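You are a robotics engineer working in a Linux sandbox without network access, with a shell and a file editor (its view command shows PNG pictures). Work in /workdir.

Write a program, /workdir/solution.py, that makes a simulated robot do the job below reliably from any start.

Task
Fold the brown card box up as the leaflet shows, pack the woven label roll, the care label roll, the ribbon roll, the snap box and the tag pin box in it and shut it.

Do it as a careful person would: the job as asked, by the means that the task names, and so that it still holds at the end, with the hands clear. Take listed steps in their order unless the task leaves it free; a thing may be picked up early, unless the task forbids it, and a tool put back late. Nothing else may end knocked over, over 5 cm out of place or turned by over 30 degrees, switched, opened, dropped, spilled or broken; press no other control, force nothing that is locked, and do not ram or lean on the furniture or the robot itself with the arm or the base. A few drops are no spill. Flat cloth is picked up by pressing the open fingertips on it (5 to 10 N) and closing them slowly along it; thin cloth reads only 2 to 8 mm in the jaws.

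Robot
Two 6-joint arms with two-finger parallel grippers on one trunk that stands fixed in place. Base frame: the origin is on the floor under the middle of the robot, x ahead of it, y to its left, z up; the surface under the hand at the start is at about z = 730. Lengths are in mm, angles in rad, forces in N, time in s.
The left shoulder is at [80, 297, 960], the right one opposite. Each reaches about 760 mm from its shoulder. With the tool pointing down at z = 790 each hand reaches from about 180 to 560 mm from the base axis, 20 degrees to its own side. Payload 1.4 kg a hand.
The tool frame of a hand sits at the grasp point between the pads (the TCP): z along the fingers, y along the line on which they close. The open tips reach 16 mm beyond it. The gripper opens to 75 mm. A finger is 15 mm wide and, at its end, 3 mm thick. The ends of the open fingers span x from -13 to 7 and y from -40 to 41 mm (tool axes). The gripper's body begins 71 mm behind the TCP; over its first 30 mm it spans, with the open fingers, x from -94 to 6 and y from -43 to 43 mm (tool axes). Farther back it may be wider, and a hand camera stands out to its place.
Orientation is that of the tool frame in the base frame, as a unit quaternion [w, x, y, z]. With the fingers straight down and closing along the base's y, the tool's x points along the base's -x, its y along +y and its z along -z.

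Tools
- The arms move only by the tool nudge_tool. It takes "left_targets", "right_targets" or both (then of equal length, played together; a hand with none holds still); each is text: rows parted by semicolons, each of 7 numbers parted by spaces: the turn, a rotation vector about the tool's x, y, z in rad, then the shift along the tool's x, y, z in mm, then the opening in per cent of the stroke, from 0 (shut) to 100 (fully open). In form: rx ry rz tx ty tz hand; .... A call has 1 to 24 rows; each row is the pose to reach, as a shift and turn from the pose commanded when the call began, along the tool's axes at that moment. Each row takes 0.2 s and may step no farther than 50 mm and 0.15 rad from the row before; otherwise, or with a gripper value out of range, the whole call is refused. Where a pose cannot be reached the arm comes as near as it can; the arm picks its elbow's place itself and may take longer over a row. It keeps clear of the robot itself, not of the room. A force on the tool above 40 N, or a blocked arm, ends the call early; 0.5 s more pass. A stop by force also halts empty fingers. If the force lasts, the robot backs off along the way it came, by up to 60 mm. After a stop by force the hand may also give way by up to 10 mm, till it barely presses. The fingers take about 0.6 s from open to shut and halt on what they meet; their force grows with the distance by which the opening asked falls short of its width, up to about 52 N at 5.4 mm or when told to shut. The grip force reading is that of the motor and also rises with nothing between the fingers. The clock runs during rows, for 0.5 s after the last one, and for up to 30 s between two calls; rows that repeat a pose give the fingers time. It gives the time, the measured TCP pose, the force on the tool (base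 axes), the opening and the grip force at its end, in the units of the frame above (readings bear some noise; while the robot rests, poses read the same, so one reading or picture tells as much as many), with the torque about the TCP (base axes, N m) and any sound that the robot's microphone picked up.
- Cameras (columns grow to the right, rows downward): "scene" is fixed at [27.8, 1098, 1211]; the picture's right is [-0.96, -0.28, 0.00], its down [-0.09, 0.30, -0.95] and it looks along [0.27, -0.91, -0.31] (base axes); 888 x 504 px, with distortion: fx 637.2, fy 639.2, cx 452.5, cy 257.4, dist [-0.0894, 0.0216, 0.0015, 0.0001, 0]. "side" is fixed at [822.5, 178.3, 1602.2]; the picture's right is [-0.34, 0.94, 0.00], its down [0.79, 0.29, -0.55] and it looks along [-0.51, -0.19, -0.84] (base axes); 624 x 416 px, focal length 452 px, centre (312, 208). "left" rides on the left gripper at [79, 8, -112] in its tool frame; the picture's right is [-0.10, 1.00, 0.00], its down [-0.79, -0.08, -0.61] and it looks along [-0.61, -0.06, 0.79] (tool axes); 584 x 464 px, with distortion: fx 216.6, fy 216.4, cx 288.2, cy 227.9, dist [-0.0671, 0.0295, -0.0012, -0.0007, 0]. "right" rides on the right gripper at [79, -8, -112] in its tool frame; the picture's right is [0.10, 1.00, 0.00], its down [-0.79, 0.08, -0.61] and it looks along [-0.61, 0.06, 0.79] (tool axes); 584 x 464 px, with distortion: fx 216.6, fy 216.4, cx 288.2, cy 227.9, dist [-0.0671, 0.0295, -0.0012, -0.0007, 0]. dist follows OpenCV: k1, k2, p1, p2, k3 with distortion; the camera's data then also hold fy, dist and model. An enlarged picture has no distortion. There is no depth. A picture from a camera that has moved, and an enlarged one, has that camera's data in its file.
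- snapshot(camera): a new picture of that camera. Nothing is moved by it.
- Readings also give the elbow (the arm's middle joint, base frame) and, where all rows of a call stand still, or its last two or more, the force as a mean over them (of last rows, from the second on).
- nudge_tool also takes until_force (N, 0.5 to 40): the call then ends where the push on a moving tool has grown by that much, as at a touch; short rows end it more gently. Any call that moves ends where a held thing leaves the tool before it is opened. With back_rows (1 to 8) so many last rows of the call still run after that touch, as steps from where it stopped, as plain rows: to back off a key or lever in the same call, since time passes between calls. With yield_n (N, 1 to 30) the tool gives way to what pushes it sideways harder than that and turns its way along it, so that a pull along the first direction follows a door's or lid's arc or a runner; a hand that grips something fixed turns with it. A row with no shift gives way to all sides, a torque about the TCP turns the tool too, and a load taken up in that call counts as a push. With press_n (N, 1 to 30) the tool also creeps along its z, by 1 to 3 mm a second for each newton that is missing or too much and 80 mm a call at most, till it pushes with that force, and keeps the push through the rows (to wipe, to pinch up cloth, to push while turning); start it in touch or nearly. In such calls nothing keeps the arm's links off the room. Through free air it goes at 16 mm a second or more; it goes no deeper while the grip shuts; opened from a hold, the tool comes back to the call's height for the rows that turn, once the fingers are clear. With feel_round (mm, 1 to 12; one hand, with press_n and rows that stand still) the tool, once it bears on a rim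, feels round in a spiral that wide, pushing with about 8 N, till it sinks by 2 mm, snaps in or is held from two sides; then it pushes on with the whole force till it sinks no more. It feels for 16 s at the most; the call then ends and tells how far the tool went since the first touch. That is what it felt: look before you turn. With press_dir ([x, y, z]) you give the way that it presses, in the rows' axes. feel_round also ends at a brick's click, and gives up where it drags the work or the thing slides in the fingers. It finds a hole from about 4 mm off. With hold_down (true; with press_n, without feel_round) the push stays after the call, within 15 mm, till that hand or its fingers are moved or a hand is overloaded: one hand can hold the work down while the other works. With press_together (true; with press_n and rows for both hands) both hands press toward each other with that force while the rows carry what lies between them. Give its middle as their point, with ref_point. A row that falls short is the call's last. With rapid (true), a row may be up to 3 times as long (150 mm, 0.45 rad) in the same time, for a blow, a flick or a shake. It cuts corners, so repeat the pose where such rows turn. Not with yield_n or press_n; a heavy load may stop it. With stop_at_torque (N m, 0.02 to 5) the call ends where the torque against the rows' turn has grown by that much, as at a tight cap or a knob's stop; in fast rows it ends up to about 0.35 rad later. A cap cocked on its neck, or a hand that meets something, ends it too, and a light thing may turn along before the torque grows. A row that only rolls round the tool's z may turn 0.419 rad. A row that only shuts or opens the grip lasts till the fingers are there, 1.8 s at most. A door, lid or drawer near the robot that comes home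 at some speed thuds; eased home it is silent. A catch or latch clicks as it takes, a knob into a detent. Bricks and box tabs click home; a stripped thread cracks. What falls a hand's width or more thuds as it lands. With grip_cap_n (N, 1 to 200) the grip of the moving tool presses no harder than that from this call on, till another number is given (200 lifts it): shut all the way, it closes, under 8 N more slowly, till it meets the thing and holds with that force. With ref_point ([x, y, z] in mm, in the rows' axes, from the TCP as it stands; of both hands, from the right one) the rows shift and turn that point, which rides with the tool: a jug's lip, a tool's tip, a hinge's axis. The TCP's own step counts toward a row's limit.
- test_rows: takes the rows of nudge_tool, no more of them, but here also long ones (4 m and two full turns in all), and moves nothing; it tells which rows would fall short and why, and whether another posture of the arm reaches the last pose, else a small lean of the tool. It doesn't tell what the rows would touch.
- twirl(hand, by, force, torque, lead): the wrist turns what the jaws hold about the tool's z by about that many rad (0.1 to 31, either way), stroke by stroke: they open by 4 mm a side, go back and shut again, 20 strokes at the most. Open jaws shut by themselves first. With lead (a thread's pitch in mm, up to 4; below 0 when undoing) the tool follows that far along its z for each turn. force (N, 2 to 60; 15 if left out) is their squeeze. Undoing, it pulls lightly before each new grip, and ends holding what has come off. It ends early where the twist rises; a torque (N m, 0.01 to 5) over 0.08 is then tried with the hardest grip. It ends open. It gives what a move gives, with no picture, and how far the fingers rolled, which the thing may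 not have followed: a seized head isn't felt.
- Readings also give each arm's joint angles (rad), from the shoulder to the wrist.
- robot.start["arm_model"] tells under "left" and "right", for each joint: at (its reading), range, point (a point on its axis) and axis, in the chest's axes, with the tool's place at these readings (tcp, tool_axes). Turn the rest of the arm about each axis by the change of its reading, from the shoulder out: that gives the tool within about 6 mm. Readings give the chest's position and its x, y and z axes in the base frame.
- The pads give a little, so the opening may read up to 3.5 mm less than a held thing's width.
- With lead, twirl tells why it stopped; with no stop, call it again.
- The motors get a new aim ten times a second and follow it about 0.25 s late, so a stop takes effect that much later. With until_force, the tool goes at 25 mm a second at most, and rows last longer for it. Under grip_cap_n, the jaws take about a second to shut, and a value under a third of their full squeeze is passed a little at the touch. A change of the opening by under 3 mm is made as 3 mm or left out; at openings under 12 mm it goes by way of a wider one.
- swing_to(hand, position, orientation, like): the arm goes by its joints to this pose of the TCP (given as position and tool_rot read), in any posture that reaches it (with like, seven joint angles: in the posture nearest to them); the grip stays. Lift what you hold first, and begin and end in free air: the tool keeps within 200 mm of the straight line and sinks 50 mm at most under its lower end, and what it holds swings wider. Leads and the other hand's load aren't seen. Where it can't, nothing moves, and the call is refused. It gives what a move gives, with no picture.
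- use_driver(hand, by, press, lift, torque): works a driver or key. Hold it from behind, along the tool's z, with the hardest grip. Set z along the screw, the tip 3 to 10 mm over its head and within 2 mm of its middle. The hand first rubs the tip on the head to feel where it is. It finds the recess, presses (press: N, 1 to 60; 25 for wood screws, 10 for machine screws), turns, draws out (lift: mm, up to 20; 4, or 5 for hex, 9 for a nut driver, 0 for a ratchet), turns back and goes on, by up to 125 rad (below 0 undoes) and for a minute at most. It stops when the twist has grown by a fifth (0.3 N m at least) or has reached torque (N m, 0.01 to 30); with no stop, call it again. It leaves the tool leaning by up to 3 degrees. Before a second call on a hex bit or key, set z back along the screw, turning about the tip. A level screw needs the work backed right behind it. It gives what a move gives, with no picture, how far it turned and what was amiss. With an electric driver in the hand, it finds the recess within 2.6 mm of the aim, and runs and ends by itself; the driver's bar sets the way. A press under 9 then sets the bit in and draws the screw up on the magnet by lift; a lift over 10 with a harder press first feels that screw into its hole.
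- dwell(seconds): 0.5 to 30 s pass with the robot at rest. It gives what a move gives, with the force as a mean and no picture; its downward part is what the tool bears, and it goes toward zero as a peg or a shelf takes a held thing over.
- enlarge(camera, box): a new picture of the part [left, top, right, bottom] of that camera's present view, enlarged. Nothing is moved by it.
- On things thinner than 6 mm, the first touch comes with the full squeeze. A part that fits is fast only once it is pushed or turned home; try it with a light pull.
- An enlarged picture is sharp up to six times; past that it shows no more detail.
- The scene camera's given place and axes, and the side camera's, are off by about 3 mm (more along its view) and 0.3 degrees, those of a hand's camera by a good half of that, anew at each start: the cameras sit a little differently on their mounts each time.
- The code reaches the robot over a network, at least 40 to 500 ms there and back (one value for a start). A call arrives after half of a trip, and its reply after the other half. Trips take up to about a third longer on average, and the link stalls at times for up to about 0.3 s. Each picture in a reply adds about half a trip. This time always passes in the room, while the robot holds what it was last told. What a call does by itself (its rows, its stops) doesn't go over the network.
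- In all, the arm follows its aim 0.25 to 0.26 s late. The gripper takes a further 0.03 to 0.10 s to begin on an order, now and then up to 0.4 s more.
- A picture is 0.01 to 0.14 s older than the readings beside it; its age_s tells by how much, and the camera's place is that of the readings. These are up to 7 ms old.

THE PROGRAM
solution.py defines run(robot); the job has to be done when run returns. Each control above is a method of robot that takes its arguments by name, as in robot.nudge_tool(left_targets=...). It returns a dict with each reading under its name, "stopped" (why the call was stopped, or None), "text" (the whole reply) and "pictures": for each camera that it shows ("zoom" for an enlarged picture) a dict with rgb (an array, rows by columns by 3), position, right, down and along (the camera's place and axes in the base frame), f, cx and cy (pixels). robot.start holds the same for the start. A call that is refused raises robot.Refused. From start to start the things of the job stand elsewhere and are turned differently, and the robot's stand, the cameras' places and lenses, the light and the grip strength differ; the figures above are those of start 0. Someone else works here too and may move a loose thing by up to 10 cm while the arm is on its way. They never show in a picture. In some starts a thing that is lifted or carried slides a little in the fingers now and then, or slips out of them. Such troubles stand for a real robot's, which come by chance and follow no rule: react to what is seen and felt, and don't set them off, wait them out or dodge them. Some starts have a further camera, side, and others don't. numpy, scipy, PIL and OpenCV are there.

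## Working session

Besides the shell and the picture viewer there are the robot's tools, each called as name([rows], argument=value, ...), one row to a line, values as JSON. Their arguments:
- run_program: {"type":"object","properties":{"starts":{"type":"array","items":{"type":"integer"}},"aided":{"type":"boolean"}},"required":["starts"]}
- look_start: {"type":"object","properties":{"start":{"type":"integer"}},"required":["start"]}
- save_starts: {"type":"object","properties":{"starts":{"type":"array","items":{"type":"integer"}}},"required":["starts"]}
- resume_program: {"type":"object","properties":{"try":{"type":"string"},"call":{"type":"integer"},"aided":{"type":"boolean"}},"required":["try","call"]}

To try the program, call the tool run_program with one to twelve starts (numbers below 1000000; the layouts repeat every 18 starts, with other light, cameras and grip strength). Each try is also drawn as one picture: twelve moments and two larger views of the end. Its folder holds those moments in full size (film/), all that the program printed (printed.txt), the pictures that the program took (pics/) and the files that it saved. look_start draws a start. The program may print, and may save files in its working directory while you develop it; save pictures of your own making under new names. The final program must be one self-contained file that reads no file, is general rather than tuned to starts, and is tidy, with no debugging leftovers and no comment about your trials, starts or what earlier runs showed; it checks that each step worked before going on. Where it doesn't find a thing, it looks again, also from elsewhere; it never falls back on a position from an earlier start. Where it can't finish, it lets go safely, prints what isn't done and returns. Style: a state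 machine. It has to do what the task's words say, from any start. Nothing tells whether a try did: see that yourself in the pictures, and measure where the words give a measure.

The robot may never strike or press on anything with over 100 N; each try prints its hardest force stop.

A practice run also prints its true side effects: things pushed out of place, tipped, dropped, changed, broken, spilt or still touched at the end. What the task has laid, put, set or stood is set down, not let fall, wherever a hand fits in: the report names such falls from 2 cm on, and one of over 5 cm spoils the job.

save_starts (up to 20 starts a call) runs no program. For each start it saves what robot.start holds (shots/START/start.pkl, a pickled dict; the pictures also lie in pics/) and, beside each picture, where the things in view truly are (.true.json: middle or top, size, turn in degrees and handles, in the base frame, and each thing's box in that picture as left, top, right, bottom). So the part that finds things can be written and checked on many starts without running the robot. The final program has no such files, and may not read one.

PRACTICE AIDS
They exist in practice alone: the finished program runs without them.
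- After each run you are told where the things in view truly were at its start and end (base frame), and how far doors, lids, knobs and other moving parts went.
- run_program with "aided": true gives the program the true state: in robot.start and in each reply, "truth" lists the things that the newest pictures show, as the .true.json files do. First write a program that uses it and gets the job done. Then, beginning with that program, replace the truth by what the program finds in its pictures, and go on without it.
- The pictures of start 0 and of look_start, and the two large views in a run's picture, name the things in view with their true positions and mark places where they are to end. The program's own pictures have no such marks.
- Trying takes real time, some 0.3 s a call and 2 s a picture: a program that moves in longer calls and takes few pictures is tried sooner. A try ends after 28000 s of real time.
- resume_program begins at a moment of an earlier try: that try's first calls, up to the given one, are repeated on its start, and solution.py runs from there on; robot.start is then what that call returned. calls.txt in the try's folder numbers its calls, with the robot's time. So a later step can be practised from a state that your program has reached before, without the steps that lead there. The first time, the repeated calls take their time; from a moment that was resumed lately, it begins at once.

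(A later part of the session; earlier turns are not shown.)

View /workdir/v/a.png

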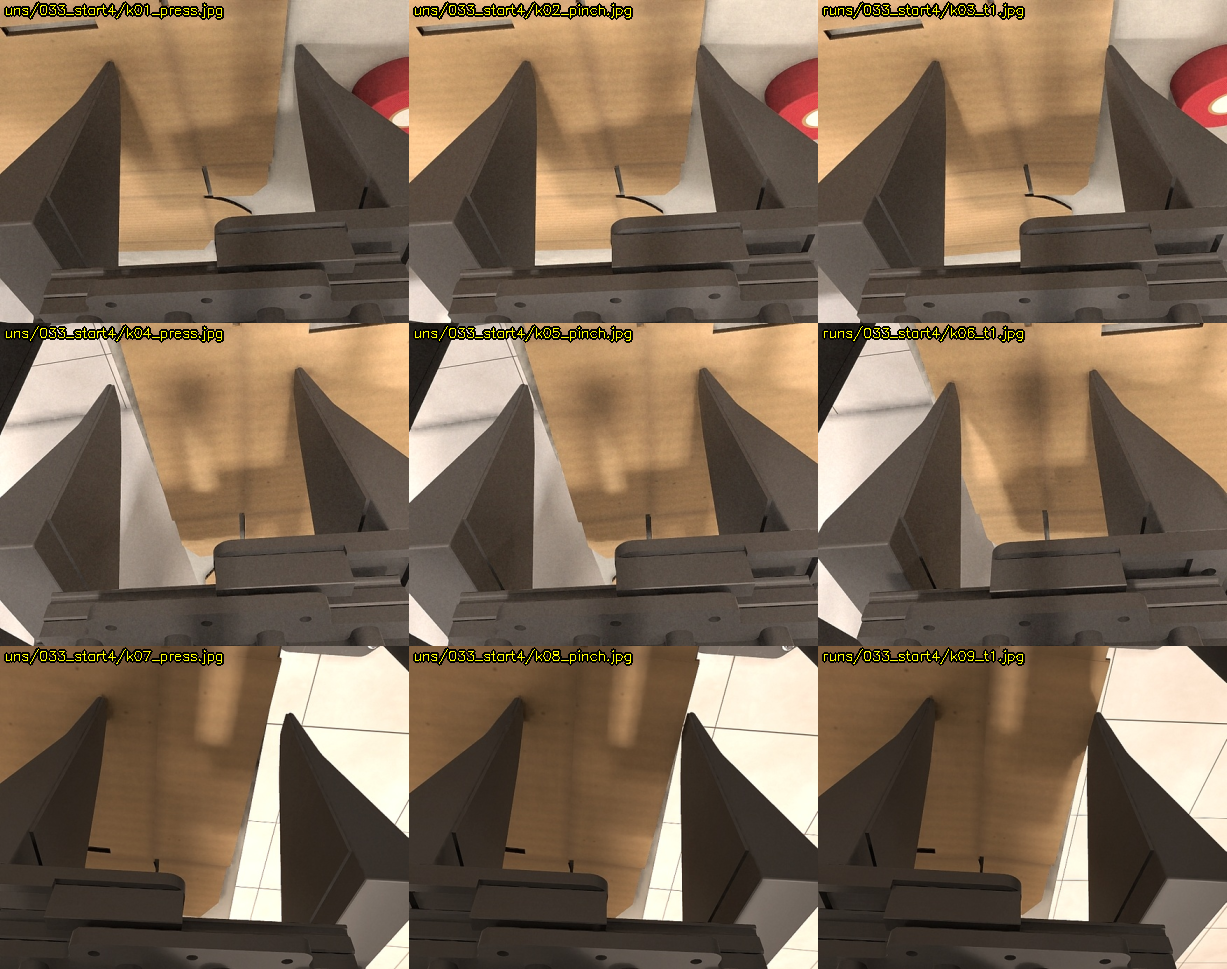

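```bash
cd /workdir; wc -l dev/*.py; cat dev/core.py
```

```text
   16 dev/caps_fit.py
  197 dev/core.py
   47 dev/dry.py
   25 dev/fric_fit.py
   44 dev/kin.py
  176 dev/ops.py
   56 dev/plan.py
   40 dev/selfcoll_fit.py
  157 dev/vis.py
   93 dev/xp.py
  851 total
import pickle,time
from vis import *
HANDS=('left','right');OTHER={'left':'right','right':'left'}
TABLE=730.0
HINGES=NAMES[1:]
FRICTION=np.array([7.3,6.5,6.5,14,13.5,13])*1e-3
LOADFRICTION=np.array([2.3,2.3,2.4,10,12,10])*1e-3
BIAS=np.array([0,-2,-4.5,0,1,1])*1e-3
STIFF=np.array([80,80,80,10,10,10.])
SAG=np.array([0,8,0,25,25,10])*1e-3
def unit(v): v=np.asarray(v,float); return v/np.linalg.norm(v)
class Belief:
    """Gaussian estimate of arm errors, camera errors, box pose and crease angles."""
    def __init__(s,start):
        blocks=[('stand',[.004,.015,.004,2,2,3],0),('scene',[.005]*3+[3]*3,0),('side',[.005]*3+[3]*3,0),('box',[100,100,1],0),('lift',[.002,.002,.3],0),('ang',[.3]*14,0)]
        for h in HANDS: blocks+=[('off'+h,[.012,.015,.015,.03,.035,.025],0),('mount'+h,[.003]*3+[1.5]*3,0),('slack'+h,[.002,.002,.002,.005,.005,.005],0)]
        s.ix={};sd=[]
        for n,d,_ in blocks: s.ix[n]=np.arange(len(sd),len(sd)+len(d));sd+=d
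        s.sd0=np.array(sd,float);s.x=np.zeros(len(sd));s.P=np.diag(s.sd0**2)
        s.mount={h:inv(readT(start,h))@camT(start['pictures'][h]) for h in HANDS}
        s.seen={h:None for h in HANDS}
    def reset(s,i,val,sd):
        i=np.atleast_1d(i);s.x[i]=val;s.P[i,:]=0;s.P[:,i]=0;s.P[i,i]=np.square(sd)
    def loosen(s,i,sd): i=np.atleast_1d(i);s.P[i,i]+=np.square(sd)
    def ai(s,n): return s.ix['ang'][HINGES.index(n)]
    def setang(s,n,a,sd): s.reset(s.ai(n),a,sd)
    def ang(s,x=None): return dict(zip(HINGES,(s.x if x is None else x)[s.ix['ang']]))
    def box(s,x=None,flat=True):
        x=s.x if x is None else x;b=x[s.ix['box']];T=T_(Rz(b[2]),[b[0],b[1],TABLE+1.5])
        if flat: return T
        l=x[s.ix['lift']];return T@T_(vr([l[0],l[1],0]),[0,0,l[2]])
    def stand(s,x): P=T_(p=[60,0,960]);return P@expT(x[s.ix['stand']])@inv(P)
    def dq(s,h,q,x,slack):
        T,P,A=chain(h,q);c=(P[4]+T[:3,3])/2
        return x[s.ix['off'+h]]+SAG*(np.cross(c-P,[0,0,-1.])*A).sum(1)/300+(x[s.ix['slack'+h]] if slack else 0)
    def hand(s,h,q,x=None,slack=False):
        x=s.x if x is None else x
        return s.stand(x)@fk(h,q+s.dq(h,q,x,slack))
    def motor(s,h,T):
        q=ik(h,inv(s.stand(s.x))@T)
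        return None if q is None else q-s.dq(h,q,s.x,False)
    def cam(s,p,x=None):
        x=s.x if x is None else x;c=p['camera']
        if c in HANDS: return s.hand(c,p['q'],x,True)@s.mount[c]@expT(x[s.ix['mount'+c]])
        return camT(p)@expT(x[s.ix[c]])
    def take(s,p,c):
        p=dict(p);p['camera']=c
        if c in HANDS:
            p['q']=ik(c,camT(p)@inv(s.mount[c]))
            if s.seen[c] is None or np.abs(p['q']-s.seen[c]).max()>.004:
                i=s.ix['slack'+c];s.reset(i,0,s.sd0[i])
            s.seen[c]=p['q']
        return p
    def view(s,p,x=None): return inv(s.cam(p,x))@s.box(x,False)
    def jacobian(s,p,x,k,P,n):
        V=s.view(p,x);ang=s.ang(x);F=frames(ang);Xb=place(F,k,P);X=app(V,Xb);u=proj(p,X)
        G=np.stack([((proj(p,X+.05*e)-u)*n).sum(1)/.05 for e in np.eye(3)],1)
        J=np.zeros((len(k),len(x)));c=p['camera'];Vi=inv(V);Gt=np.c_[np.cross(X,G),G]
        for b in ['box','lift']+(['stand','off'+c,'mount'+c,'slack'+c] if c in HANDS else [c]):
            for i in s.ix[b]:
                y=x.copy();y[i]+=1e-5;D=s.view(p,y)@Vi
                J[:,i]=Gt@np.r_[D[2,1],D[0,2],D[1,0],D[:3,3]]/1e-5
        Gb=G@V[:3,:3]
        for j,nm in enumerate(HINGES):
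            m=np.isin(k,MOVES[nm])
            if m.any():
                _,pt,ax,_=PANELS[nm];a=F[nm][:3,:3]@np.r_[ax,0];o=app(F[nm],[*pt,0])
                J[m,s.ix['ang'][j]]=(np.cross(a,Xb[m]-o)*Gb[m]).sum(1)*np.pi/180
        return u,J
    def fit(s,pics,Ls=(30,20,13,8,5,4,3),x0=None,commit=True):
        for p in pics: prep(p)
        x=(s.x if x0 is None else x0).copy();I0=np.linalg.inv(s.P);A=I0;good=tot=0
        for L in Ls:
            obs=[];tot=0
            for p in pics:
                k,P,u,nr,wt=silhouette(p,s.view(p,x),s.ang(x))
                if len(k)<6: continue
                d,ok,vis=search(p,u,nr,L);tot+=vis.sum()
                if ok.sum()>3: obs.append((p,k[ok],P[ok],nr[ok],(u+nr*d[:,None])[ok],wt[ok]))
            for it in range(2):
                A=I0.copy();g=I0@(x-s.x);good=0
                for p,k,P,n,tg,wt in obs:
                    u,J=s.jacobian(p,x,k,P,n);r=((u-tg)*n).sum(1);r0=r.copy();dx=np.zeros(len(x))
                    sc=max(.8,L/(2.5+2*it));w=wt/(1+(r/sc)**2)**2/(sc*sc*4)
                    A+=J.T@(J*w[:,None]);g+=J.T@(w*r);good+=(np.abs(r)<1.5).sum()
                x=x-np.linalg.solve(A,g)
        if commit: s.x=x;P=np.linalg.inv(A);s.P=(P+P.T)/2
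        return good/max(tot,1),good,x
def _moves():
    M={}
    for n in NAMES:
        a=n
        while a!='floor': M.setdefault(a,[]).append(NAMES.index(n));a=PANELS[a][0]
    return M
MOVES=_moves()

def gravity(h,q):
    T,P,A=chain(h,q);G=np.zeros(6)
    for c,m,n in zip([(P[1]+P[2])/2,(P[2]+P[3])/2,(P[3]+P[4])/2,app(T,[-30,0,-105])],(1.3,1.0,.45,.9),(2,3,4,6)):
        G[:n]+=(np.cross(c-P[:n],[0,0,-9.81*m])*A[:n]).sum(1)/1000
    return G
def wrench(f): return np.zeros(6) if f is None else np.r_[f,np.zeros(6-len(f))]
class Short(Exception): pass
class Rig:
    def __init__(s,robot,state=None):
        s.robot=robot;s.r=robot.start;s.log=[]
        if state is None:
            s.B=Belief(robot.start);s.cmd={h:readT(s.r,h) for h in HANDS};s.grip={h:100. for h in HANDS}
            s.sgn={h:np.zeros(6) for h in HANDS};s.des={h:s.q(h) for h in HANDS};s.push={h:np.zeros(3) for h in HANDS};s.n=0
        else: s.__dict__.update(state)
    def save(s,name):
        pickle.dump({k:v for k,v in s.__dict__.items() if k not in('robot','r','log')},open(name+'.pkl','wb'));print('SAVED',name,'call',s.n)
    def call(s,f,**k):
        s.n+=1;r=getattr(s.robot,f)(**k)
        if 'left_position' in r: s.r=r
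        return r
    def q(s,h):
        q=ik(h,readT(s.r,h));q0=readq(s.r,h)
        return q if q is not None and np.abs(q-q0).max()<.004 else q0
    def pose(s,h): return s.B.hand(h,s.q(h))
    def aim(s,h): return s.B.hand(h,s.des[h])
    def pic(s,c): return s.B.take(s.call('snapshot',camera=c)['pictures'][c],c)
    def zoom(s,c,box): return s.B.take(s.call('enlarge',camera=c,box=[int(v) for v in box])['pictures']['zoom'],c)
    def send(s,poses,grips,**kw):
        n=len(next(iter(poses.values())));rows={h:[] for h in poses};gs={h:[] for h in poses};prev={h:s.cmd[h] for h in poses}
        for i in range(n):
            m=1
            for h in poses:
                D=inv(prev[h])@poses[h][i];m=max(m,int(np.ceil(max(np.linalg.norm(D[:3,3])/49,np.linalg.norm(rv(D[:3,:3]))/.147))))
            for h in poses:
                rows[h]+=[interp(prev[h],poses[h][i],(j+1)/m) for j in range(m)];gs[h]+=[grips[h][i]]*m;prev[h]=poses[h][i]
        n=len(next(iter(rows.values())));nc=-(-n//24);cut=[round(n*i/nc) for i in range(nc+1)]
        for a,b in zip(cut,cut[1:]):
            r=s.call('nudge_tool',**{h+'_targets':rowtext(s.cmd[h],rows[h][a:b],gs[h][a:b]) for h in rows},**kw)
            for h in rows: s.cmd[h]=rows[h][b-1];s.grip[h]=gs[h][b-1]
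            odd=[l for l in r['text'].split('\n') if not l.startswith(('stops so far','left_','right_','t:','chest','left joints','right joints'))]
            if odd: print('   !',s.n,odd)
            if r['stopped']:
                for h in rows: s.cmd[h]=readT(r,h);s.des[h]=s.q(h);s.push[h]=np.zeros(6);s.sgn[h]=np.zeros(6)
            if r['stopped'] or any('out of reach' in k for k in r): raise Short(str(odd))
        return r
    def command(s,h,q,push,most=.24):
        w=wrench(push);J=jac(h,q);tau=J[:3].T@w[:3]/1000+J[3:].T@w[3:]
        tau*=min(1,most/max(1e-9,np.abs(tau/STIFF).max()))
        qc=q+(FRICTION+LOADFRICTION*np.abs(tau-gravity(h,q)))*s.sgn[h]+BIAS+tau/STIFF
        return fk(h,np.clip(qc,LO+.002,HI-.002))
    def play(s,paths,hold=0,**kw):
        """paths: hand -> list of (motor angles, push, grip)"""
        n=max(len(p) for p in paths.values())+hold;poses={};grips={}
        for h,p in paths.items():
            p=p+[p[-1]]*(n-len(p));poses[h]=[];grips[h]=[];prev=s.des[h]
            for i,(q,f,g) in enumerate(p):
                s.sgn[h]=np.clip(s.sgn[h]+(q-prev)/.003,-1,1);prev=q
                poses[h].append(s.command(h,q,f,.17 if i==n-1 else .26));grips[h].append(g)
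            s.des[h]=prev;s.push[h]=f
        return s.send(poses,grips,**kw)
    def line(s,h,way,speed=150,turn=.6):
        """way: list of T or (T,push[,grip]); straight legs"""
        out=[];A=s.aim(h);f0=wrench(s.push[h]);g=s.grip[h]
        for w in way:
            w=w if isinstance(w,tuple) else (w,)
            T=w[0];f=wrench(w[1] if len(w)>1 else None);g=w[2] if len(w)>2 else g
            D=inv(A)@T;n=int(max(1,np.ceil(max(np.linalg.norm(D[:3,3])/speed*5,np.linalg.norm(rv(D[:3,:3]))/turn*5,np.linalg.norm(f-f0)/7)-1e-6)))
            for i in range(n):
                q=s.B.motor(h,interp(A,T,(i+1)/n))
                if margin(q)<0: raise Short('%s unreachable %s %s'%(h,T[:3,3].round(),q))
                out.append((q,f0+(f-f0)*(i+1)/n,g))
            A=T;f0=f
        return out
    def move(s,h,way,speed=150,turn=.6,hold=0,**kw): return s.play({h:s.line(h,way,speed,turn)},hold,**kw)
    def joints(s,h,T,grip=None):
        q1=s.B.motor(h,T);q0=s.des[h]
        if margin(q1)<0: raise Short('%s unreachable %s %s'%(h,T[:3,3].round(),q1))
        D=inv(fk(h,q0))@fk(h,q1)
        n=int(np.ceil(max(1,np.abs(q1-q0).max()/.12,np.linalg.norm(D[:3,3])/40,np.linalg.norm(rv(D[:3,:3]))/.12)))
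        return [(q0+(q1-q0)*(i+1)/n,np.zeros(3),s.grip[h] if grip is None else grip) for i in range(n)]
    def settle(s,h,tol=1.5,tries=3):
        extra=np.zeros(6)
        for i in range(tries):
            q=s.q(h);e=s.des[h]-q;err=np.linalg.norm(jac(h,q)[:3]@e)
            if err<tol: break
            sg=np.clip(e/.003,-1,1);extra=np.where(sg*s.sgn[h]>.5,extra+.8*e,0);s.sgn[h]=sg
            s.send({h:[s.command(h,s.des[h]+extra,s.push[h])]*2},{h:[s.grip[h]]*2})
        return np.linalg.norm((s.aim(h)-s.pose(h))[:3,3])
def tool(tip,z,x):
    """pose with the fingertips at tip, pointing along z, tool x nearest to x"""
    z=unit(z);x=unit(np.asarray(x,float)-z*(z@np.asarray(x,float)));return T_(np.stack([x,np.cross(z,x),z],1),np.asarray(tip,float)-16*z)
def tip(T): return T[:3,3]+16*T[:3,2]
def truth(r):
    o={}
    for t in r.get('truth') or []:
        n=t['name']
        if n[15:] in TRUE: o[TRUE[n[15:]]]=t['now']
        elif n=='brown card box': o['box']=t['centre']+[t['yaw'],t['tilt']]
    return o
def initbox(g):
    T=boxT(g.robot.start['truth']);g.B.reset(g.B.ix['box'],[T[0,3],T[1,3],np.arctan2(T[1,0],T[0,0])],[3,3,.02])
```

```bash
cd /workdir; cat dev/kin.py dev/xp.py dev/plan.py
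```

```text
import numpy as np
from scipy.spatial.transform import Rotation as Rot
SGN={'left':-1.0,'right':1.0}
LO=np.array([-2.583,-1.536,0.035,-1.536,0.035,-2.059]);HI=np.array([3.019,2.059,3.054,1.536,3.107,2.059])
def Rx(a): c,s=np.cos(a),np.sin(a); return np.array([[1,0,0],[0,c,-s],[0,s,c]])
def Ry(a): c,s=np.cos(a),np.sin(a); return np.array([[c,0,s],[0,1,0],[-s,0,c]])
def Rz(a): c,s=np.cos(a),np.sin(a); return np.array([[c,-s,0],[s,c,0],[0,0,1]])
def T_(R=np.eye(3),p=(0,0,0)):
    T=np.eye(4);T[:3,:3]=R;T[:3,3]=p;return T
def inv(T): return T_(T[:3,:3].T,-T[:3,:3].T@T[:3,3])
DOWN=np.diag([-1.,1,-1])
def chain(h,q):
    s=SGN[h];Z=Rz(s*q[0]);b=np.array([60,-s*300,960.])
    sh=b+Z@[20,0,0];el=sh+Z@Ry(q[1])@[0,0,264];w4=el+Z@Ry(q[1]+q[2]-0.24)@[0,0,252.24]
    R0=Z@Ry(q[1]+q[2]+q[3]);W=w4+R0@[0,0,74]
    R=R0@Rx(s*(q[4]-np.pi/2))@Rz(s*q[5]);p=W+R@[44,0,166.3]
    pts=[b,sh,el,w4,W,W];ax=[np.array([0,0,s]),Z[:,1],Z[:,1],Z[:,1],s*R0[:,0],s*R[:,2]]
    return T_(R,p),np.array(pts),np.array(ax)
def fk(h,q): return chain(h,q)[0]
def jac(h,q):
    T,P,A=chain(h,q); return np.r_[np.cross(A,T[:3,3]-P).T,A.T]
def ik(h,T):
    s=SGN[h];R=T[:3,:3];W=T[:3,3]-R@[44,0,166.3]-[60,-s*300,960.]
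    yaw=np.arctan2(W[1],W[0]);M=Rz(-yaw)@R;z=M[:,2]
    pit=np.arctan2(z[0],z[2]); pit=(pit+np.pi/4)%(2*np.pi)-np.pi/4
    a5=-np.arcsin(np.clip(z[1],-1,1));N=Rx(-a5)@Ry(-pit)@M;a6=np.arctan2(N[1,0],N[0,0])
    r=np.hypot(W[0],W[1])-20-74*np.sin(pit);hh=W[2]-74*np.cos(pit)
    c=(r*r+hh*hh-264**2-252.24**2)/(2*264*252.24)
    if abs(c)>1: return None
    e=np.arccos(c);q1=np.arctan2(r,hh)-np.arctan2(252.24*np.sin(e),264+252.24*c);q2=e+0.24
    return np.array([s*yaw,q1,q2,pit-q1-q2,np.pi/2+s*a5,s*a6])
def margin(q): return -9 if q is None else min((q-LO).min(),(HI-q).min())
def readT(r,h):
    w=r[h+'_tool_rot'];return T_(Rot.from_quat([w[1],w[2],w[3],w[0]]).as_matrix(),r[h+'_position'])
def readq(r,h): return np.delete(np.array(r[h+'_joint angles']),2)
def quat(R): x=Rot.from_matrix(R).as_quat(); return [float(x[3]),float(x[0]),float(x[1]),float(x[2])]
def rv(R): return Rot.from_matrix(R).as_rotvec()
def vr(v): return Rot.from_rotvec(v).as_matrix()
def interp(A,B,t): return T_(A[:3,:3]@vr(t*rv(A[:3,:3].T@B[:3,:3])),A[:3,3]+t*(B[:3,3]-A[:3,3]))
def rowtext(C,Ts,g):
    out=[]
    for i,T in enumerate(Ts):
        D=inv(C)@T; out.append(' '.join('%.5f'%v for v in rv(D[:3,:3]))+' '+' '.join('%.2f'%v for v in D[:3,3])+' %.1f'%(g[i] if np.ndim(g) else g))
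    return '; '.join(out)
from core import *
np.set_printoptions(precision=1,suppress=True,linewidth=200)
def calib(g):
    B=g.B;initbox(g)
    for c in ('scene','left','right','side'): B.fit([B.take(g.robot.start['pictures'][c],c)])
    c=B.box()[:3,3]
    for h in HANDS:
        s=-SGN[h];o=OTHER[h]
        g.play({o:g.joints(o,tool([300,-s*330,900],[0,0,-1],[-1,0,0]),0)})
        for p,z,x in [([20,s*60,110],[0,0,-1],[-1,0,0]),([60,s*20,80],[.3,-.4*s,-1],[-1,.6*s,0]),([20,-20*s,70],[.4,0,-1],[-.5,s,0])]:
            g.play({h:g.joints(h,tool(c+p,z,x),0)},hold=1);B.fit([g.pic(h)])
    g.play({'right':g.joints('right',tool([300,-330,900],[0,0,-1],[-1,0,0]),0)})
def bt(g,p,z,x): return g.B.box()@tool(p,z,x)
def bv(g,v): return g.B.box()[:3,:3]@np.asarray(v,float)
def btip(g,h): return app(inv(g.B.box()),tip(g.pose(h)))
def peek(g,tag='',cam='side',at=(0,0,20),w=330,hs=HANDS):
    p=g.robot.start['pictures'].get(cam) if not hasattr(g,'cams') else g.cams[cam]
    X=app(inv(camT(p))@g.B.box(),[at]);u=proj(p,X)[0];r=w/2*p['f']/X[0,2];H,W=p['rgb'].shape[:2]
    z=g.call('enlarge',camera=cam,box=[int(max(0,u[0]-r)),int(max(0,u[1]-r/1.5)),int(min(W-1,u[0]+r)),int(min(H-1,u[1]+r/1.5))])
    t=truth(z);g.k=getattr(g,'k',0)+1
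    im=z['pictures']['zoom']['rgb'][...,::-1].copy();cv2.imwrite('k%02d_%s.jpg'%(g.k,tag),cv2.convertScaleAbs(im,alpha=1.15))
    print(g.k,tag,{k:v for k,v in t.items() if k=='box' or abs(v)>1.5},*[(h[0],btip(g,h).round(1).tolist(),g.r[h+'_contact_force']) for h in hs])
    return t
def begin(robot,f=None):
    g=Rig(robot,pickle.load(open(f,'rb')) if f else None)
    if not f: g.cams={c:dict(p) for c,p in robot.start['pictures'].items()}
    g.k=0
    return g
def pad(g,p,z,n,w,sx=1):
    """pose whose finger has its inner tip edge at p (box frame), pad facing n; w opening mm; sx picks the roll"""
    z=unit(z);n=unit(np.asarray(n,float)-z*(z@np.asarray(n,float)));y=sx*n
    return g.B.box()@T_(np.stack([np.cross(y,z),y,z],1),np.asarray(p,float)+n*w/2-16*z)
def padtip(g,h,sx=1):
    return app(inv(g.B.box())@g.pose(h),[0,-sx*g.r[h+'_gripper_width']/2,16])
def hpeek(g,h,tag,box=(150,130,430,330)):
    z=g.call('enlarge',camera=h,box=list(box));g.k+=1;t=truth(z)
    cv2.imwrite('k%02d_%s.jpg'%(g.k,tag),cv2.convertScaleAbs(z['pictures']['zoom']['rgb'][...,::-1].copy(),alpha=1.15));return t
def at(T,p,f):
    """wrench about the TCP of T for force f applied at base point p"""
    return np.r_[f,np.cross((np.asarray(p)-T[:3,3])/1000,f)]
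def bp(g,p): return app(g.B.box(),p)
def show(g,h,tag,pic=False,cam=None):
    if cam: t=peek(g,tag,cam=cam,hs=[h]);return t
    if pic: t=hpeek(g,h,tag,(110,110,450,360))
    else: t=truth(g.call('enlarge',camera='side',box=[150,100,620,400]))
    r=g.r;old=getattr(g,'old',{});g.old=t
    print(tag,{k:v for k,v in t.items() if k not in old or np.abs(np.subtract(v,old[k])).max()>.4},padtip(g,h,1).round(1),padtip(g,h,-1).round(1),r[h+'_contact_force'],r[h+'_gripper_width'],r[h+'_grip_force'])
    return t
def sync(g,t):
    b=t['box'];g.B.reset(g.B.ix['box'],[b[0],b[1],np.radians(b[3])],[1,1,.01])
    for k,v in t.items():
        if k!='box': g.B.setang(k,v,1)


def foldup(g,h,h0,u,L,sx,lat=0,over=20,cycles=7,name='',F=27,cap=14,tm=18,until=200):
    u=np.r_[u,0.];v=np.cross([0,0,1.],u);h0=np.r_[h0,0.]
    def P(d,t,w,f=0,gr=None,z=1.5,sh=0):
        t=np.radians(t);p=h0-d*u+[0,0,z];T=pad(g,p,np.sin(t)*u+lat*v-[0,0,np.cos(t)],u,w,sx)
        return (T,at(T,bp(g,p+sh*w*u),[0,0,-f]),w/.75 if gr is None else gr)
    def width(d,t,e):
        for a in np.radians(np.arange(0,130)):
            x,z=d+L*np.cos(a),L*np.sin(a)-3;c,s=np.cos(np.radians(t)),np.sin(np.radians(t))
            if z*c-x*s>=e: return x*c+z*s
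        return d
    a0=0;w0=75;t0=-2.3
    for c in range(cycles):
        hz=L*np.cos(np.radians(a0));d=min(28,75-hz-7);last=a0>=38
        if c==0: g.play({h:g.joints(h,P(d,t0,w0,z=60)[0],w0/.75)})
        g.move(h,[P(d,t0,w0,z=10)],speed=60)
        g.move(h,[P(d,t0,w0)]+[P(d,t0,w0,F,sh=.1)]*2+[P(d,t0,d+hz,F,0,sh=.1)]*5,speed=40,grip_cap_n=cap);show(g,h,'pinch%d'%c)
        e=L*np.sin(np.radians(a0));t=over if last else tm;d=g.r[h+'_gripper_width']-hz
        way=[P(d,x,width(d,x,e),F,0) for x in np.linspace(t0,t,9)[1:]];way+=way[-1:]*2
        if last: way+=[P(d,t,d*np.cos(np.radians(t))+3,F,0)]*7
        w=55 if last else 75;f=way[-1]
        g.move(h,way+[(f[0],f[1],w/.75),(f[0],f[1]/2,w/.75),P(d,t,w,5),P(d,t,w,z=8)],turn=.3,speed=60)
        if last: g.move(h,[P(d+10,t,55,z=60)])
        t=show(g,h,'rest%d'%c);a0=t.get(name,a0+20);sync(g,t)
        if last or a0<1 or a0>until: break
    return t

def hinge(g,name,ang=None):
    """frame of a crease in the base frame: x outward along the parent, y along the crease, z the parent's inner normal"""
    par,p,a,P=PANELS[name];F=frames(g.B.ang() if ang is None else ang)[par];a=np.r_[a,0.];u=np.cross([0,0,1.],a)
    P=np.c_[np.array(P,float),np.zeros(len(P))];p=np.r_[p,0.];on=P[np.abs((P-p)@u)<.1]
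    return g.B.box()@F@T_(np.stack([u,-a,[0,0,1.]],1),on.mean(0))
def face(H,a,r,s=0,lat=0,sx=1,off=0):
    """jaws astride a panel at a degrees, TCP r from the crease"""
    a=np.radians(a);d=np.array([np.cos(a),0,np.sin(a)]);n=np.array([-np.sin(a),0,np.cos(a)])
    z=-unit(d+[0,lat,0]);y=sx*n
    return H@T_(np.stack([np.cross(y,z),y,z],1),r*d+[0,s,0]+off*n)
def park(g,h):
    T=g.aim(h).copy();T[2,3]+=70;g.move(h,[T])
    g.play({h:g.joints(h,tool([300,-SGN[h]*330,900],[0,0,-1],[-1,0,0]))})
from core import *
from itertools import product
from scipy.spatial.distance import cdist
UP=np.array([0,0,1.])
FINGER=np.array([[0,0,11,5],[-3,1,0,9],[-8,2,-14,12],[-8,4,-32,14],[-30,4,-28,13],[-8,8,-48,17],[-40,8,-48,18],[-72,8,-52,17]],float)
PALM=np.array([[x,y,-70,20] for x in(-78,-55,-32,-8) for y in(-24,0,24)]+[[-44,0,z,30] for z in(-100,-120,-140,-166,-185)]+[[88,0,-122,18]]+[[x,0,-122,8] for x in(0,18,36,54,70)],float)
RADII=np.r_[FINGER[:,3],FINGER[:,3],PALM[:,3],[30]*3,[32]*3,25,[32]*9]
TIPS=np.r_[0:5,8:13]
GUARD=RADII+np.r_[[-10]*16,[-5]*3,[-14]*9,-14,-8,2,2,5,-8,[-3]*5,0,0,6,0,3,1,7,[0]*9]
def balls(h,q,w=0):
    T,P,A=chain(h,q);x0=SGN[h]*A[4];f=FINGER[:,:3]+[0,w/2,0]
    return np.r_[app(T,np.r_[f,f*[1,-1,1],PALM[:,:3]]),P[4]-np.outer([30,45,65],x0),P[3]+np.outer([0,-20,20],A[3]),[(P[3]+P[4])/2-x0*40],P[2]+np.outer(np.linspace(0,.9,9),P[3]-P[2])]
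def shelfgap(C): return np.maximum(C[...,0]-170,C[...,2]-875)-RADII
def armgap(A,B,R=RADII):
    n=len(RADII);return (cdist(np.reshape(A,(-1,3)),np.reshape(B,(-1,3))).reshape(len(A),n,len(B),n).min((0,2))-R[:,None]-R).min()
def _grid():
    k=[];P=[]
    for i,n in enumerate(NAMES):
        O=np.array(PANELS[n][3],np.float32);lo,hi=O.min(0),O.max(0)
        G=[p for p in product(*[np.linspace(a,b,int((b-a)/12)+2) for a,b in zip(lo,hi)]) if cv2.pointPolygonTest(O,p,True)>-1]
        k+=[i]*len(G);P+=G
    return np.array(k),np.c_[P,np.zeros(len(P))]
GRID=_grid()
def standing(B,ang=None,skip=()):
    P=place(frames(B.ang() if ang is None else ang),*GRID);m=(P[:,2]>6)&~np.isin(GRID[0],[NAMES.index(n) for n in skip])
    return app(B.box(),P[m])
def rate(B,h,keys,obst=None,alone=0):
    """score (about mm of slack) and spheres (true, commanded) of key poses (T,opening mm[,wrench])"""
    sc=25;S=[];K=[]
    for T,w,*f in keys:
        q=B.motor(h,T);m=margin(q)
        if m<.03: return -99,None
        C=balls(h,q,w);S.append(C);K.append(C);far=np.ones(len(C),bool);far[TIPS]=False
        if f:
            J=jac(h,q);qc=q+(J[:3].T@f[0][:3]/1000+J[3:].T@f[0][3:])/STIFF;K[-1]=balls(h,qc,w)
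            sc=min(sc,margin(qc)*100,shelfgap(K[-1]).min(),(.27-np.abs(qc-q).max())*300)
        sc=min(sc,(m-.05)*100,(q[2]-.5)*60,shelfgap(C).min()-5,(C[:,2]-RADII-TABLE)[far].min()-3)
        if obst is not None and len(obst): sc=min(sc,(cdist(C[far],obst).min(1)-RADII[far]).min()*1.5)
    return sc,(np.array(S[alone:]),np.array(K[alone:]))
def ranked(B,h,cands,obst=None,alone=0):
    """cands: (cost, keys, data) -> best first (score, spheres, hand, data)"""
    out=[]
    for cost,keys,data in cands:
        sc,S=rate(B,h,keys,obst,alone)
        if S is not None: out.append((sc-cost,S,h,data,sc))
    return sorted(out,key=lambda o:-o[0])
def pair(workers,holders):
    best=None
    for w in workers[:12]:
        for o in holders[OTHER[w[2]]]:
            base=w[0]+.5*o[0]
            if best and base<=best[0]: break
            gap=min(armgap(w[1][0],o[1][0])+4,armgap(w[1][1],o[1][1],GUARD));sc=base-max(0,30-gap)*.5-max(0,18-gap)*3
            if best is None or sc>best[0]: best=(sc,w,o,gap)
    if best is None: raise Short('no way to place both hands')
    return best
```

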